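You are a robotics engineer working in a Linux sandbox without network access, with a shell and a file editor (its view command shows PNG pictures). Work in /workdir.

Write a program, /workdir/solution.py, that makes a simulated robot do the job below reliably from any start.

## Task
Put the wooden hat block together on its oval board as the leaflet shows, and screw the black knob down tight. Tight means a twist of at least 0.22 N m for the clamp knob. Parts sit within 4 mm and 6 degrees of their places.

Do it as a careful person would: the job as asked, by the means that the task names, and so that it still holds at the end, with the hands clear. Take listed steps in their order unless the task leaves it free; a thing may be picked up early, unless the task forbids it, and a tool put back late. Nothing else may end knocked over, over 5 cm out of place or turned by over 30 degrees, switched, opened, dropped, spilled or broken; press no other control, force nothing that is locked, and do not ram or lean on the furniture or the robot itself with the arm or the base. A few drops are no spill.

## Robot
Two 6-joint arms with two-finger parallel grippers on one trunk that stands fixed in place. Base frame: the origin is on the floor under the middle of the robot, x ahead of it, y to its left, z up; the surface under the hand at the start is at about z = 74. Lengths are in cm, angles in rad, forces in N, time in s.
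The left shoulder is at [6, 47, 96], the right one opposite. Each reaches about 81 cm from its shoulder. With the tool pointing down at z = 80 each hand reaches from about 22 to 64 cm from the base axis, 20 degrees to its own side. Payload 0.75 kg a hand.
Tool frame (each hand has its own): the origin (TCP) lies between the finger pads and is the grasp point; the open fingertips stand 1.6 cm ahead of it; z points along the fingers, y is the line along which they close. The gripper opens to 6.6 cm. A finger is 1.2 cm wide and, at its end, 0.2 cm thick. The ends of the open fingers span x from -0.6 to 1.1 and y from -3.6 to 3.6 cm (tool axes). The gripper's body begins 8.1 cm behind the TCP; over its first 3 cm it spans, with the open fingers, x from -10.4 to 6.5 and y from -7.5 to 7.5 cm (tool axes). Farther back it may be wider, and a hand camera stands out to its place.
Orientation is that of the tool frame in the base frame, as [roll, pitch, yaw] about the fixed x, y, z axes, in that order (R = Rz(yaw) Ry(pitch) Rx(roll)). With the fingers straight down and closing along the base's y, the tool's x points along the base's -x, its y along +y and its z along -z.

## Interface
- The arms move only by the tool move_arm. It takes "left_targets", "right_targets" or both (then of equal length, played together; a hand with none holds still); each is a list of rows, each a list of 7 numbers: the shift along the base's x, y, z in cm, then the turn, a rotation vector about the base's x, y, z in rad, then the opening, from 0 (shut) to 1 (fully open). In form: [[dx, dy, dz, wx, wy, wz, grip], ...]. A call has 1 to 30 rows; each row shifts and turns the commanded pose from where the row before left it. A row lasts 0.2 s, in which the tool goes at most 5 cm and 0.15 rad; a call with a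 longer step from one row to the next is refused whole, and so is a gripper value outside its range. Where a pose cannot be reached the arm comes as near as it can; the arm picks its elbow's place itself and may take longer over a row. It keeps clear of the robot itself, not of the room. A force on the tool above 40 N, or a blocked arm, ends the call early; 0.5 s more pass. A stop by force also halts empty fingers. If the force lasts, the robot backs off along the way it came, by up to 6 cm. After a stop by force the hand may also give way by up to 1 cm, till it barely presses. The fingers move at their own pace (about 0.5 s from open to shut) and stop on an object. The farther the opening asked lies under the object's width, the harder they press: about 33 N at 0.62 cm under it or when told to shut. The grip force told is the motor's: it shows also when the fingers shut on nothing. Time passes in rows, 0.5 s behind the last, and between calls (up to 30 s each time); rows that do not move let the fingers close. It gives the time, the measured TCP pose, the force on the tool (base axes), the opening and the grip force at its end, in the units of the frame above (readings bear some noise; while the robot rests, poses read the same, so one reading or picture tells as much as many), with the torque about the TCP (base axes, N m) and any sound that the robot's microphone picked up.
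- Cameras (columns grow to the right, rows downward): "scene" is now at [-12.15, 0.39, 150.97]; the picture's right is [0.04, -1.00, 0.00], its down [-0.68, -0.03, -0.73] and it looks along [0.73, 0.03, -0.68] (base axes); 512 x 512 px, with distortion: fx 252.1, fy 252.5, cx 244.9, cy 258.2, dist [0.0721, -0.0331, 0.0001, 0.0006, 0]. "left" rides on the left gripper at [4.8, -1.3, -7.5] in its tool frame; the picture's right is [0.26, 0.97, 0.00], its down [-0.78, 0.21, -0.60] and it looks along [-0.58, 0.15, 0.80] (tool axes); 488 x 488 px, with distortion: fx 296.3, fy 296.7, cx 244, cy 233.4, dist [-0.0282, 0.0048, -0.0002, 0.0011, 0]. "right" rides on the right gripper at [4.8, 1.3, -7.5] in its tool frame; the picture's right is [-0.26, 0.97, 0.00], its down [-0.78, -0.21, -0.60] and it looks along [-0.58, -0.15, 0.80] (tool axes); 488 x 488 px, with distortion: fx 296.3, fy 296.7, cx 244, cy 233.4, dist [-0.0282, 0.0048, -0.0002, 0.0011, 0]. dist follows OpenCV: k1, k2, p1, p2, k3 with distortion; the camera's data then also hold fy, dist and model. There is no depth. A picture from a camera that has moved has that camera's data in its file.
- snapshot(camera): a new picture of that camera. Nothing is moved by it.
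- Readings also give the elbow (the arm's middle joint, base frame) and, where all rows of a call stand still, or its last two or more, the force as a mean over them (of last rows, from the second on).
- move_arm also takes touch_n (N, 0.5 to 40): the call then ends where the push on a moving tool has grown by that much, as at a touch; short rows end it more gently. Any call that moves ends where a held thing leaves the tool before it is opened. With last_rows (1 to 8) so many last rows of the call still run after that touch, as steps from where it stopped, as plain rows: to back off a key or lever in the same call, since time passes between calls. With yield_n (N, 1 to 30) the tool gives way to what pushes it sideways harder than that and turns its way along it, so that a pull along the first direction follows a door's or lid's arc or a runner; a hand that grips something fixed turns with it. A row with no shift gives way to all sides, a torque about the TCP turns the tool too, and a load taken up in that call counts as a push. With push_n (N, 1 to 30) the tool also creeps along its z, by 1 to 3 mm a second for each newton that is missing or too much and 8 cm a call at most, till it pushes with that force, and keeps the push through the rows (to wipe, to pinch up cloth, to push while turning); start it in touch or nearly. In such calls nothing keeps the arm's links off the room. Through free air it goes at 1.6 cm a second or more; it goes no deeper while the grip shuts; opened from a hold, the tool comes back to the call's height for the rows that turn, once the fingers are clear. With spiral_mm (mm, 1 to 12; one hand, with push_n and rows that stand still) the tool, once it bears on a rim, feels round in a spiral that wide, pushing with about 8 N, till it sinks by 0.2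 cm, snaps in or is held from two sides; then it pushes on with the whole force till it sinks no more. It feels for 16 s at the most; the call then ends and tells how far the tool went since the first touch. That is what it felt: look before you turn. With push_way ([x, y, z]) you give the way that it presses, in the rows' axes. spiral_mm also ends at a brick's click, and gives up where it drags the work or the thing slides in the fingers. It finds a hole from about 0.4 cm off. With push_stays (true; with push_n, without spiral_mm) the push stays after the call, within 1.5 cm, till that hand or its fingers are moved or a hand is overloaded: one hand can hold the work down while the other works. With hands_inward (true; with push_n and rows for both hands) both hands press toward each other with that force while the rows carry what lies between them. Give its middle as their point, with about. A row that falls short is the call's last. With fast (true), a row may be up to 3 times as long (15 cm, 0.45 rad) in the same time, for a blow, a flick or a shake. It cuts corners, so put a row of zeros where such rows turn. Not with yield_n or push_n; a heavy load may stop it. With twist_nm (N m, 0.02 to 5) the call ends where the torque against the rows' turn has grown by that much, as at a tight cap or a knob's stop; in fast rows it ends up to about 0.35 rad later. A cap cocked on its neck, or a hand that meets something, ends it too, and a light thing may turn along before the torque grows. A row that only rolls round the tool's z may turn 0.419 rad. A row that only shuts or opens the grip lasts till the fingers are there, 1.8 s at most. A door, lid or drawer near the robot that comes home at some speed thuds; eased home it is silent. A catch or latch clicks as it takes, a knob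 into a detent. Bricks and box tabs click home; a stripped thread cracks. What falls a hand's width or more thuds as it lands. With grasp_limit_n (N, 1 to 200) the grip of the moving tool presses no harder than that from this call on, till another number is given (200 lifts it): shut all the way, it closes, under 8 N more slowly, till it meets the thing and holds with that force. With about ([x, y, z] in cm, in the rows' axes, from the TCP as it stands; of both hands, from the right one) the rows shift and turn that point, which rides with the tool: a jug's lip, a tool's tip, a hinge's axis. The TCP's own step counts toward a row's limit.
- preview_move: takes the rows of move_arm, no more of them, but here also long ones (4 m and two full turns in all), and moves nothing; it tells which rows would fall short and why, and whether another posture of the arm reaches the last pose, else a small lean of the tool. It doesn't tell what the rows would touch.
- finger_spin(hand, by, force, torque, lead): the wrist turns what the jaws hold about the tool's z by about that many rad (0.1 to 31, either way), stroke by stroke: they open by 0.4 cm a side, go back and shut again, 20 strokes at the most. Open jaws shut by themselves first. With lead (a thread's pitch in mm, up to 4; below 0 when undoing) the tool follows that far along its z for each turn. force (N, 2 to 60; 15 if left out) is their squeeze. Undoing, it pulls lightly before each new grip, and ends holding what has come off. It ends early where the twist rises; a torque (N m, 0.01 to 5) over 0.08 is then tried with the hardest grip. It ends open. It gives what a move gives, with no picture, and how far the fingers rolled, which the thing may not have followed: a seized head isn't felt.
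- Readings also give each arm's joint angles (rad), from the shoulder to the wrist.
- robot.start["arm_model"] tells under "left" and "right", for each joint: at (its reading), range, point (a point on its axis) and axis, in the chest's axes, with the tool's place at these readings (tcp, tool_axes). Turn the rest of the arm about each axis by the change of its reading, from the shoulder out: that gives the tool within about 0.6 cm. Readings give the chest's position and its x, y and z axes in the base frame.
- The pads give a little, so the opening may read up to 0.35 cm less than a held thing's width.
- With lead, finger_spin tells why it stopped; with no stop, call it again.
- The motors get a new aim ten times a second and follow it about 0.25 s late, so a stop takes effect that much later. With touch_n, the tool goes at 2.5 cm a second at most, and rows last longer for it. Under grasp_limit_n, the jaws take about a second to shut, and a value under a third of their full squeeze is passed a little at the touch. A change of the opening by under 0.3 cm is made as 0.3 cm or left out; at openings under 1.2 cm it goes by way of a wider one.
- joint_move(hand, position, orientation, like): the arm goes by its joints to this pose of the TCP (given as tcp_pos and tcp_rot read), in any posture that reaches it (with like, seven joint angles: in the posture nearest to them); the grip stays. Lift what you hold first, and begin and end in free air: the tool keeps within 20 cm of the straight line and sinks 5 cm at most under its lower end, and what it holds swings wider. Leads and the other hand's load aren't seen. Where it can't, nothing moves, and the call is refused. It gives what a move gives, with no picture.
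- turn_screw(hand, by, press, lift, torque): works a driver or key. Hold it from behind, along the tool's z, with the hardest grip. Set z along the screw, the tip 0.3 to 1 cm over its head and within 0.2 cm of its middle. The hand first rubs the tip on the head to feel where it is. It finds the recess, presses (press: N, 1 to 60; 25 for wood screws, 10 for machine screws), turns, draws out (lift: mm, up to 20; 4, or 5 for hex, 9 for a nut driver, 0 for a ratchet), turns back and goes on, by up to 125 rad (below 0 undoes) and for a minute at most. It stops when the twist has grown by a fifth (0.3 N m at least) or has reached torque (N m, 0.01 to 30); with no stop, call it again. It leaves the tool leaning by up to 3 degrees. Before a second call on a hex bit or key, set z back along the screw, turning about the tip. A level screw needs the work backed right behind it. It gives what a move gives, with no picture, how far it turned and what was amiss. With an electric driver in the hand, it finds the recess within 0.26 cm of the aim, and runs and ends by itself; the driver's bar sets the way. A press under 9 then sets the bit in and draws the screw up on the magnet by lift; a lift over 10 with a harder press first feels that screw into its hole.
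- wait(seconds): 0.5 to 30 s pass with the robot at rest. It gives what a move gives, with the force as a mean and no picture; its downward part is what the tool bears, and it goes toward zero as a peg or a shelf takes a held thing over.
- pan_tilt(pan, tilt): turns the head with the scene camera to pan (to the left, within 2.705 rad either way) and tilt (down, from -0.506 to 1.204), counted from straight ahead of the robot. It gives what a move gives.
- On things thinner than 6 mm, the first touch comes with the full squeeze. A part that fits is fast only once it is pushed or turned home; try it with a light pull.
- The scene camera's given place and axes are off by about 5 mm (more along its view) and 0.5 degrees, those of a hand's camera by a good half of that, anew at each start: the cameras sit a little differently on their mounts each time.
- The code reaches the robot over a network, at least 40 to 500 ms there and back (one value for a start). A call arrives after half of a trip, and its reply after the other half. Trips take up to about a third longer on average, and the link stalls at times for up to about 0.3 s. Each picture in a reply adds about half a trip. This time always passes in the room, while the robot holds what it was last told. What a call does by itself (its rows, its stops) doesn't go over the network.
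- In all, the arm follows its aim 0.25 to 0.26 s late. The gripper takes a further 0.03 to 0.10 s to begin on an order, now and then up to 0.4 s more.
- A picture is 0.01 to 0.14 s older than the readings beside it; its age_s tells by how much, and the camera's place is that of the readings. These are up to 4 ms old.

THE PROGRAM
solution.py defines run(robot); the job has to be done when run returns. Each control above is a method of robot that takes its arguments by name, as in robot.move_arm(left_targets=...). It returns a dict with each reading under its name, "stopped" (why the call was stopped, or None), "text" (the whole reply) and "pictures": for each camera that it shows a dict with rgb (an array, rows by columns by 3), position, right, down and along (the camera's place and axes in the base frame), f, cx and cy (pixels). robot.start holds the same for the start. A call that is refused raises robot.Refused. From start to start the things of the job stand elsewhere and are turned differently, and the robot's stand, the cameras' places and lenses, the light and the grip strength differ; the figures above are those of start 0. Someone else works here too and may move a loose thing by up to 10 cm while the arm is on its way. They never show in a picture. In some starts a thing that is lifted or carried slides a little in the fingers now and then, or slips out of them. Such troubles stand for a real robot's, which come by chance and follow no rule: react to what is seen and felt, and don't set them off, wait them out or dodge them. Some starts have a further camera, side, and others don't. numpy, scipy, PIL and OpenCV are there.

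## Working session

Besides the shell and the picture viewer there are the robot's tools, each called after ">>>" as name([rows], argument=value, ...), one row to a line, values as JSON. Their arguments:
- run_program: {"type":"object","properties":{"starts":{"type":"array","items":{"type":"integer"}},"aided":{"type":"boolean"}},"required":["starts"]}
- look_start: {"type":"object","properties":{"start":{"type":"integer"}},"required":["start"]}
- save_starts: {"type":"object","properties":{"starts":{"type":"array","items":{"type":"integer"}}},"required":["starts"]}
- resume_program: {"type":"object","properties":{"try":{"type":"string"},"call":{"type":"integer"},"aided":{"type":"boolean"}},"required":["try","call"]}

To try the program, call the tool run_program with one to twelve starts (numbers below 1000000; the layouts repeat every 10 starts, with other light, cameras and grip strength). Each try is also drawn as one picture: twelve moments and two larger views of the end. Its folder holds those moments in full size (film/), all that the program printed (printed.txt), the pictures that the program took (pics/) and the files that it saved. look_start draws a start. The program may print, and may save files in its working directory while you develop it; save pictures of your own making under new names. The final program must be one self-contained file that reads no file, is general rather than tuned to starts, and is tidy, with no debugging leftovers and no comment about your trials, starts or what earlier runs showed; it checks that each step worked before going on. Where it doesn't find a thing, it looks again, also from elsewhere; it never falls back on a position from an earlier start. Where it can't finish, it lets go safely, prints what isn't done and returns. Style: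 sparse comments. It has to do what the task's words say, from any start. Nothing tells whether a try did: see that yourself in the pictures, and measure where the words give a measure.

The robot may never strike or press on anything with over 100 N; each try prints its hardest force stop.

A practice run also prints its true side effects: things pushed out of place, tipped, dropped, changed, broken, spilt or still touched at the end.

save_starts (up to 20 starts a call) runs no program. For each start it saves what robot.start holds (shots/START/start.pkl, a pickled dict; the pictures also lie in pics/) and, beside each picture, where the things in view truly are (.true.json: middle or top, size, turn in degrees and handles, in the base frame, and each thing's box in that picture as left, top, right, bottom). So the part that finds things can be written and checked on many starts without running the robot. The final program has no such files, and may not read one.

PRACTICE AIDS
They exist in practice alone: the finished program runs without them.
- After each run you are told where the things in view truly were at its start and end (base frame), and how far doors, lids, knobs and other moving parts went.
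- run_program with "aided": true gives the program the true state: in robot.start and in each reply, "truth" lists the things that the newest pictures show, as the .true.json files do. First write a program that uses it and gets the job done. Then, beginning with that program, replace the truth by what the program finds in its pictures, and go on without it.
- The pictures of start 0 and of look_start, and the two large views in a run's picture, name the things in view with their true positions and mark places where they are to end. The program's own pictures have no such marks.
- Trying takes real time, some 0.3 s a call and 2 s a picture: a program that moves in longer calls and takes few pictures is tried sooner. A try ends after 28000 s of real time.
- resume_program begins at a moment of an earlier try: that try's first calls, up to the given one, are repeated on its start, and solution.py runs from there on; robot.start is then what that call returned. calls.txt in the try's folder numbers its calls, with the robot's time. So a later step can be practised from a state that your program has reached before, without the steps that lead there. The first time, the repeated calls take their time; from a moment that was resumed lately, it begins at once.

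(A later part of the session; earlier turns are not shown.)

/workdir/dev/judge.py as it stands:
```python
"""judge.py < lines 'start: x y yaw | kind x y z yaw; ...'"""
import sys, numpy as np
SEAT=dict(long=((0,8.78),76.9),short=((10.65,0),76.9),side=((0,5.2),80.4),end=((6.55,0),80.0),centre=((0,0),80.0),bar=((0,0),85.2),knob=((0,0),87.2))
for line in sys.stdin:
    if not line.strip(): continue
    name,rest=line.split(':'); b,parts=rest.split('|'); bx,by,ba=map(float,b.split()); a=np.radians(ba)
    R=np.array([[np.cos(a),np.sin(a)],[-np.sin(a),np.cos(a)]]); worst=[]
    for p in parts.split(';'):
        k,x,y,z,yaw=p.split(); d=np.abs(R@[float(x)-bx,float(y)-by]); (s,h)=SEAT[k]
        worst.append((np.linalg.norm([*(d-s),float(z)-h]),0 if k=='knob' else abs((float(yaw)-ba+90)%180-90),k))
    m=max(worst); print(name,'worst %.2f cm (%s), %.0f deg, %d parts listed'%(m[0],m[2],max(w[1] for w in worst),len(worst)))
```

```bash
cd /workdir/dev; md5sum ../solution.py final_068.py ../runs/069_start77/solution.py; python judge.py <<'EOF'
75: 49.7 6.2 -88 | long 58.5 6.6 76.9 92; long 40.9 5.9 76.9 -88; short 49.3 16.9 76.9 92; short 50.0 -4.4 76.9 -88; side 44.4 6.0 80.4 -88; side 54.9 6.4 80.4 92; end 49.9 -0.3 80.0 -88; end 49.4 12.9 80.0 93; centre 49.6 6.3 80.0 92; bar 49.7 6.1 85.2 92; knob 49.7 6.2 87.2 151
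79: 54.8 16.0 -87 | long 46.0 15.7 76.9 -87; long 63.6 16.5 76.9 93; short 54.3 26.7 76.9 93; short 55.3 5.4 76.9 -87; side 60.0 16.3 80.4 93; side 49.6 15.8 80.4 -87; end 55.4 9.5 80.0 -87; end 54.5 22.6 80.0 94; centre 54.9 16.0 80.0 -87; bar 54.9 16.0 85.2 93; knob 54.8 16.0 87.2 2
65: 49.6 6.3 -88 | long 58.3 6.6 76.9 92; long 40.8 6.0 76.9 -88; short 49.2 17.0 76.9 92; short 49.9 -4.3 76.9 -88; side 44.3 6.1 80.4 -87; side 54.8 6.5 80.4 92; end 50.0 -0.2 80.0 -88; end 49.3 13.0 80.0 93; bar 49.6 6.4 85.2 92; knob 49.6 6.3 87.2 147
66: 44.5 7.5 -91 | long 53.3 7.4 76.9 89; long 35.8 7.7 76.9 -92; short 44.6 18.3 76.9 89; short 44.2 -3.2 76.9 -91; side 49.7 7.5 80.4 89; side 39.4 7.4 80.4 -91; end 44.6 14.2 80.0 89; end 44.3 1.0 80.0 -91; bar 44.5 7.5 85.2 89; knob 44.5 7.5 87.2 -17
68: 42.4 15.1 -91 | long 51.2 14.9 76.9 89; long 33.6 15.3 76.9 -91; short 42.3 4.4 76.9 -91; short 42.5 25.8 76.9 89; side 47.6 15.0 80.4 90; side 37.1 15.3 80.4 -91; end 42.4 8.4 80.0 -90; end 42.6 21.6 80.0 90; centre 42.5 15.0 80.0 -90; bar 42.4 15.1 85.2 -91; knob 42.4 15.1 87.2 160
69: 50.5 15.0 -90 | long 41.7 15.1 76.9 -90; long 59.3 14.9 76.9 90; short 50.6 4.3 76.9 -90; short 50.5 25.7 76.9 90; side 55.8 15.0 80.4 91; side 45.3 15.0 80.4 -90; end 50.6 21.7 80.0 90; end 50.6 8.3 80.0 -89; centre 50.4 15.0 80.0 -89; bar 50.5 14.9 85.2 -89; knob 50.5 15.0 87.2 -95
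70: 46.6 10.0 170 | long 48.1 18.6 76.9 170; long 45.2 1.3 76.9 -10; short 36.1 11.8 76.9 170; short 57.1 8.1 76.9 -9; side 47.5 15.1 80.4 170; side 45.8 4.8 80.4 -10; end 53.1 8.6 80.0 -10; end 39.9 10.9 80.0 170; centre 46.7 10.0 80.0 -10; bar 46.6 10.0 85.2 169; knob 46.6 10.0 87.2 92
71: 45.4 0.1 -90 | long 36.6 0.2 76.9 -90; long 54.2 0.1 76.9 90; short 45.4 10.8 76.9 90; short 45.4 -10.5 76.9 -90; side 40.2 0.1 80.4 -89; side 50.6 0.3 80.4 91; end 45.4 6.7 80.0 90; end 45.4 -6.4 80.0 -89; bar 45.4 0.2 85.2 -90; knob 45.4 0.1 87.2 -17
72: 42.1 6.5 -177 | long 41.6 15.3 76.9 -177; long 42.7 -2.3 76.9 3; short 52.8 7.1 76.9 4; short 31.4 5.9 76.9 -177; side 41.9 11.6 80.4 -178; side 42.4 1.3 80.4 2; end 35.5 6.2 80.0 -178; end 48.7 6.6 80.0 2; bar 42.2 6.5 85.2 2; knob 42.1 6.5 87.2 -118
73: 48.6 4.6 -91 | long 57.4 4.4 76.9 89; long 39.9 4.8 76.9 -92; short 48.9 15.3 76.9 89; short 48.4 -6.0 76.9 -91; side 53.9 4.5 80.4 89; side 43.5 4.6 80.4 -92; end 48.9 11.2 80.0 89; end 48.5 -2.0 80.0 -91; bar 48.6 4.6 85.2 89; knob 48.6 4.6 87.2 -122
74: 45.6 0.1 -90 | long 36.8 0.0 76.9 -90; long 54.4 0.2 76.9 90; short 45.6 10.7 76.9 90; short 45.7 -10.6 76.9 -90; side 40.3 0.0 80.4 -89; side 50.8 0.1 80.4 90; end 45.4 6.7 80.0 90; end 45.5 -6.4 80.0 -89; centre 45.6 0.1 80.0 -89; bar 45.6 0.1 85.2 -91; knob 45.6 0.1 87.2 -67
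77: 46.2 -4.7 176 | long 46.8 4.0 76.9 175; long 45.4 -13.4 76.9 -4; short 35.5 -3.8 76.9 176; short 56.7 -5.5 76.9 -4; side 45.5 -9.9 80.4 -6; side 46.3 0.4 80.4 176; end 39.5 -4.2 80.0 176; end 52.7 -5.3 80.0 -4; bar 46.1 -4.7 85.2 176; knob 46.2 -4.7 87.2 90
EOF
cd /workdir; cat runs/069_start*/printed.txt | grep -c "left the fingers"; grep -l "left the fingers" runs/069_start*/printed.txt | wc -l
python - <<'EOF'
import cv2,glob,numpy as np,re
starts=[75,79,65,66,68,69,70,71,72,73,74,77]
A=[];B=[]
for s in starts:
    ps=sorted(glob.glob(f'runs/069_start{s}/pics/*.png'),key=lambda p:int(p.split('/')[-1].split('_')[0]))
    sc=[p for p in ps if 'scene' in p][-1]; hd=[p for p in ps if 'scene' not in p][-1]
    a=cv2.resize(cv2.imread(sc)[130:350,40:480],(440,220)); b=cv2.resize(cv2.imread(hd),(330,330))
    for im in (a,b): cv2.putText(im,str(s),(5,22),0,.8,(0,255,255),2)
    A.append(a);B.append(b)
cv2.imwrite('/tmp/end_scene2.png',np.vstack([np.hstack(A[i:i+3]) for i in range(0,12,3)]))
cv2.imwrite('/tmp/end_hand2.png',np.vstack([np.hstack(B[i:i+4]) for i in range(0,12,4)]))
EOF
```

```text
3c84a7f9da4d8b21ee0a2ebdfa208b4c  ../solution.py
3c84a7f9da4d8b21ee0a2ebdfa208b4c  final_068.py
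3c84a7f9da4d8b21ee0a2ebdfa208b4c  ../runs/069_start77/solution.py
75 worst 0.17 cm (end), 1 deg, 11 parts listed
79 worst 0.26 cm (end), 1 deg, 11 parts listed
65 worst 0.18 cm (end), 1 deg, 10 parts listed
66 worst 0.22 cm (side), 1 deg, 10 parts listed
68 worst 0.19 cm (end), 1 deg, 11 parts listed
69 worst 0.18 cm (end), 1 deg, 11 parts listed
70 worst 0.34 cm (end), 1 deg, 11 parts listed
71 worst 0.20 cm (side), 1 deg, 10 parts listed
72 worst 0.25 cm (end), 1 deg, 10 parts listed
73 worst 0.19 cm (end), 1 deg, 10 parts listed
74 worst 0.21 cm (end), 1 deg, 11 parts listed
77 worst 0.34 cm (side), 2 deg, 10 parts listed
11
6
```

View /tmp/end_scene2.png

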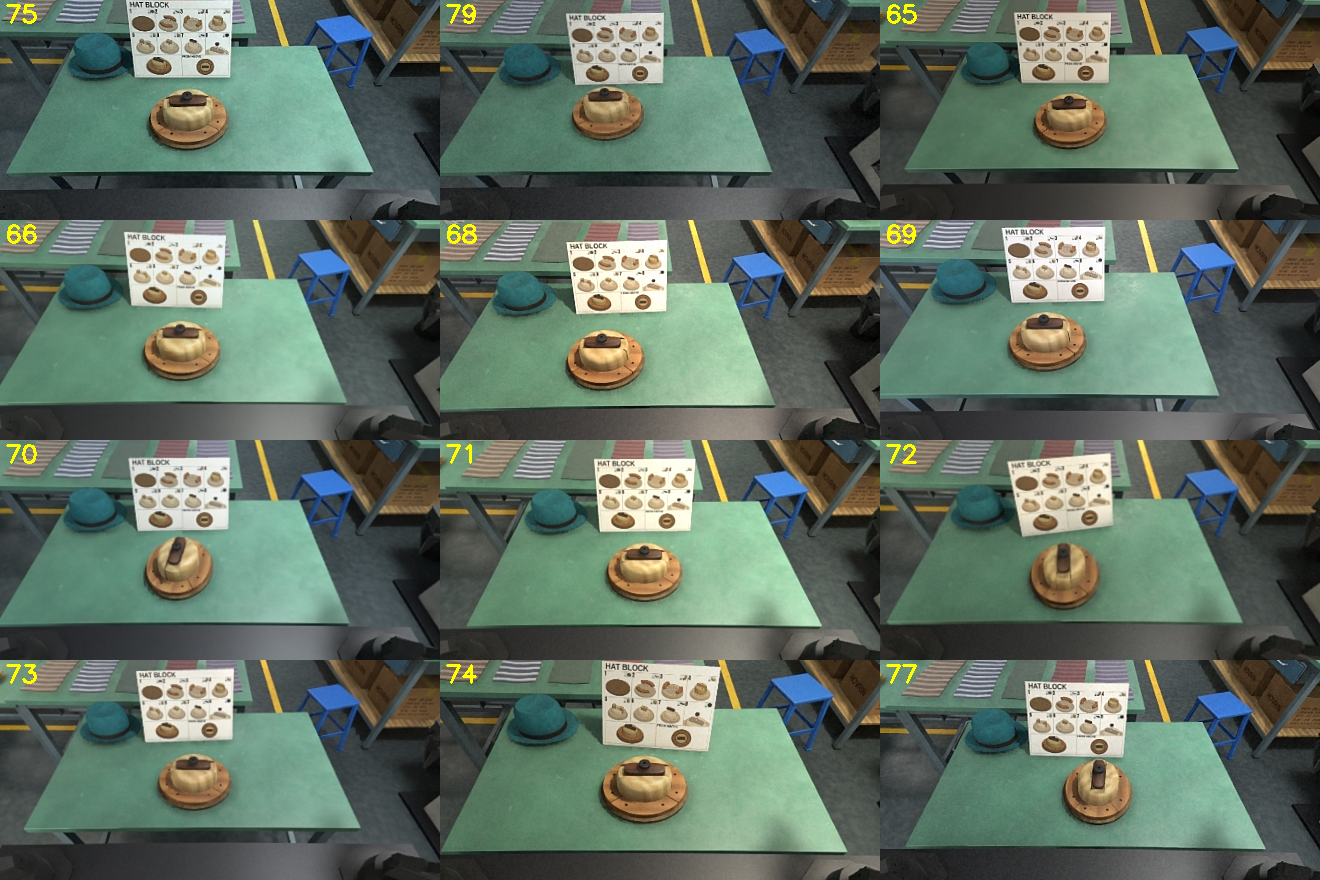

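View /tmp/end_hand2.png

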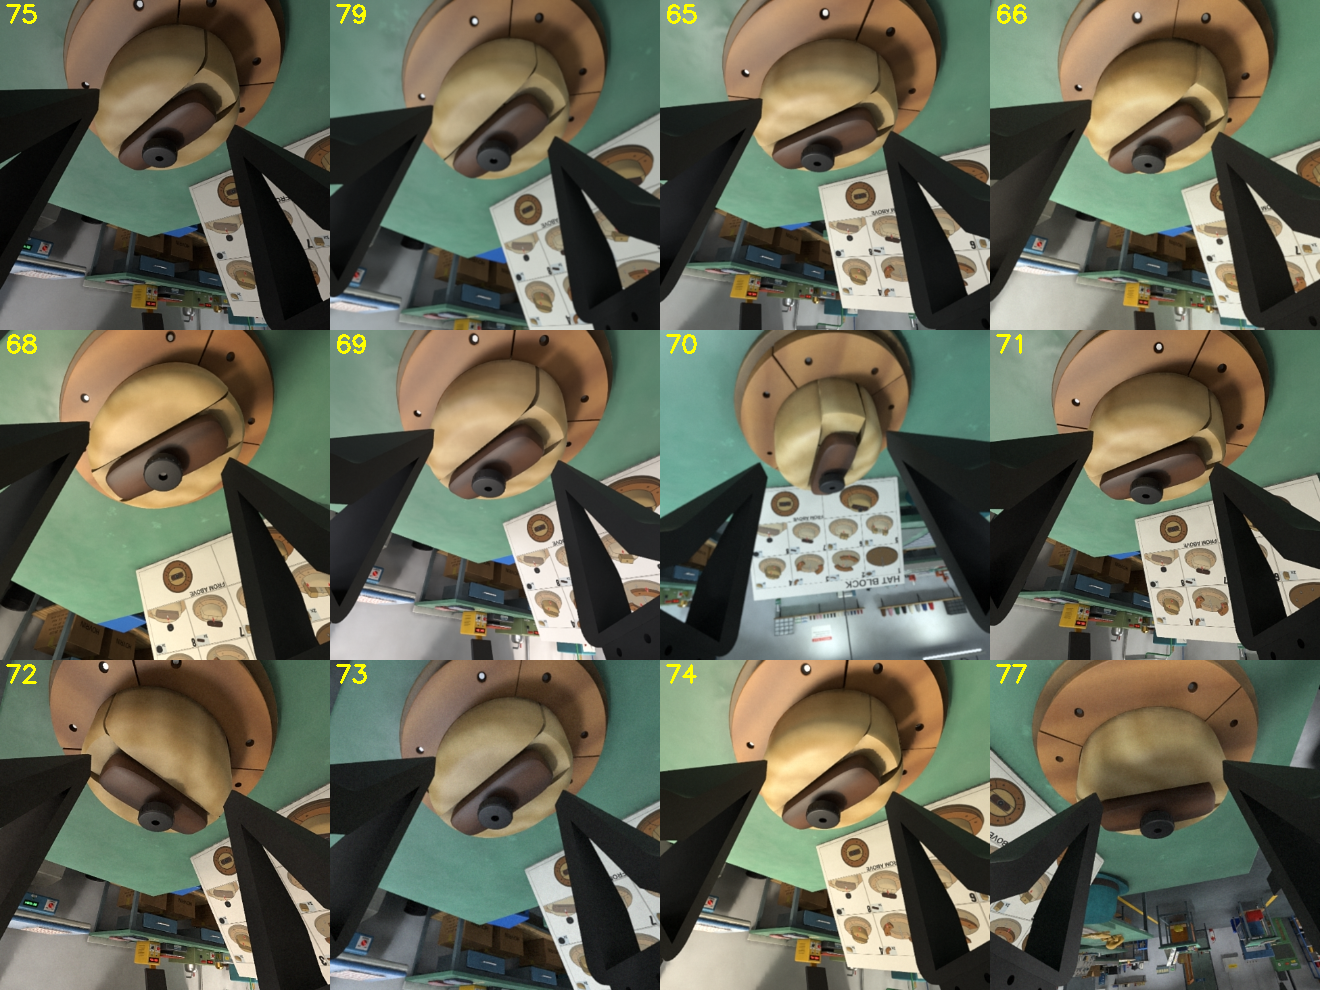

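View /workdir/runs/069_start70/film.png

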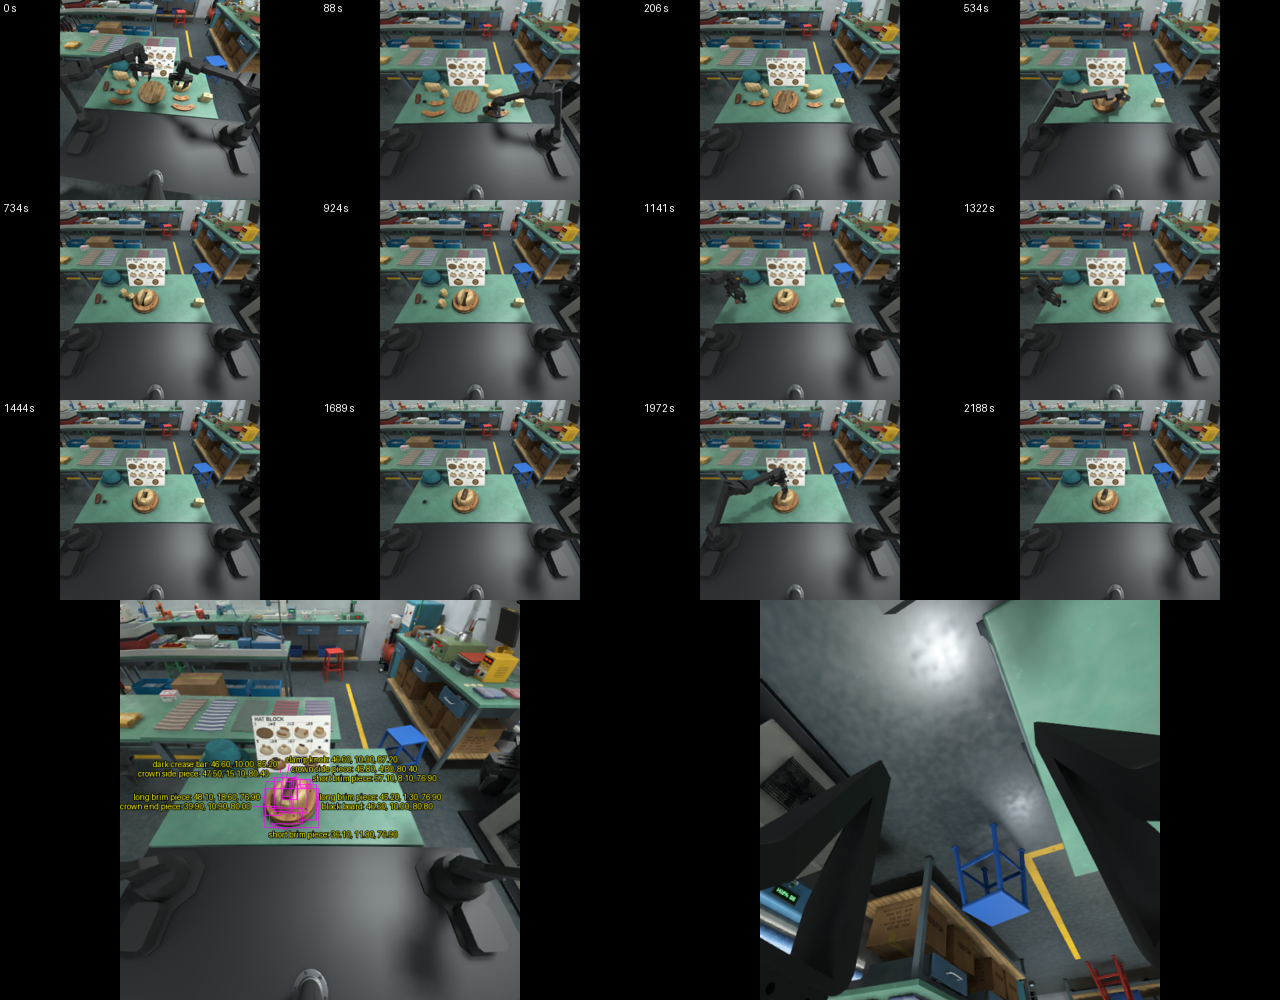

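View /workdir/runs/069_start77/film.png

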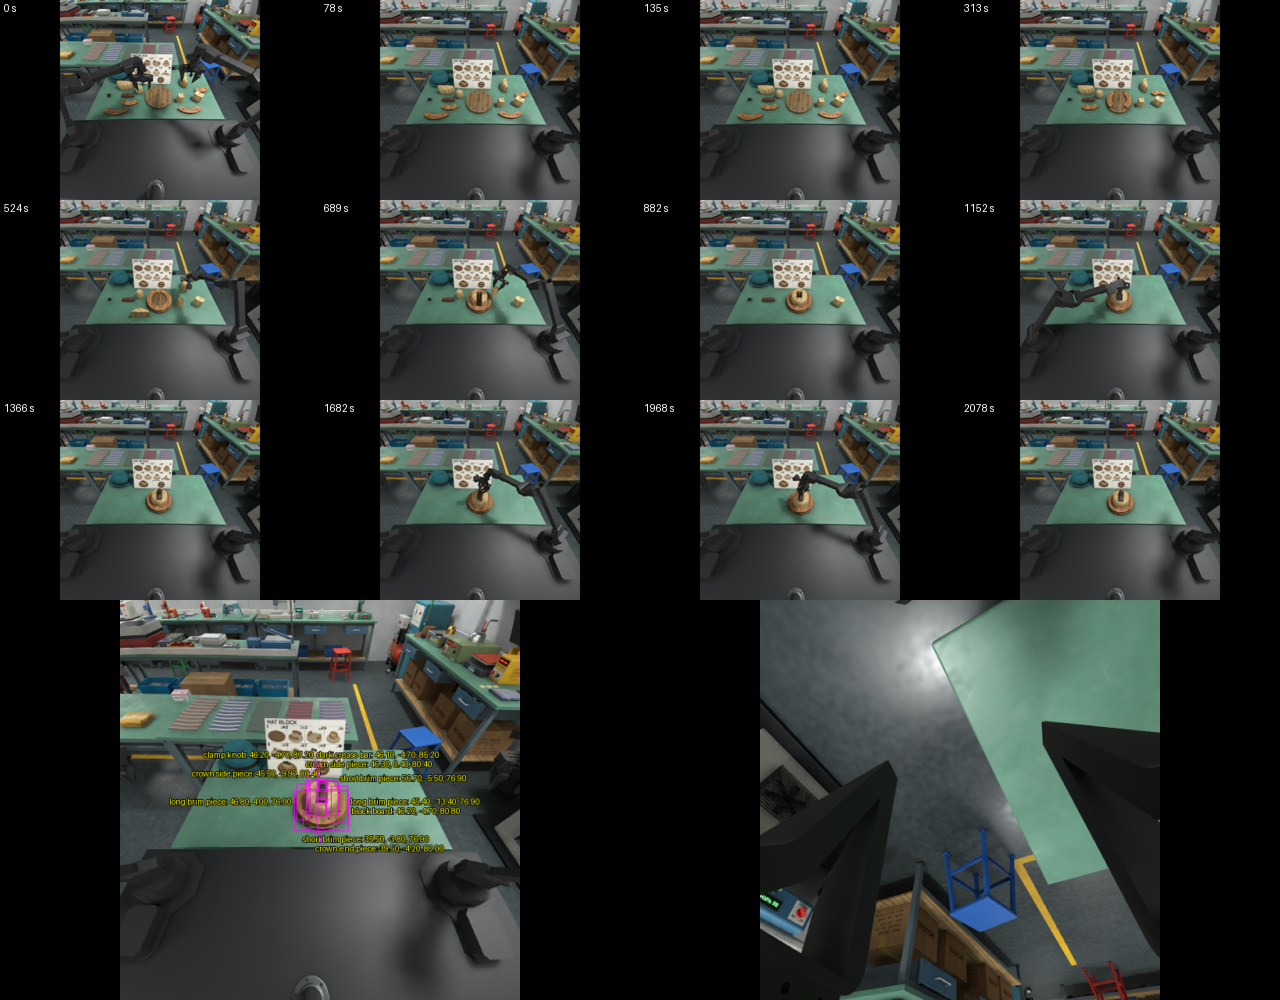

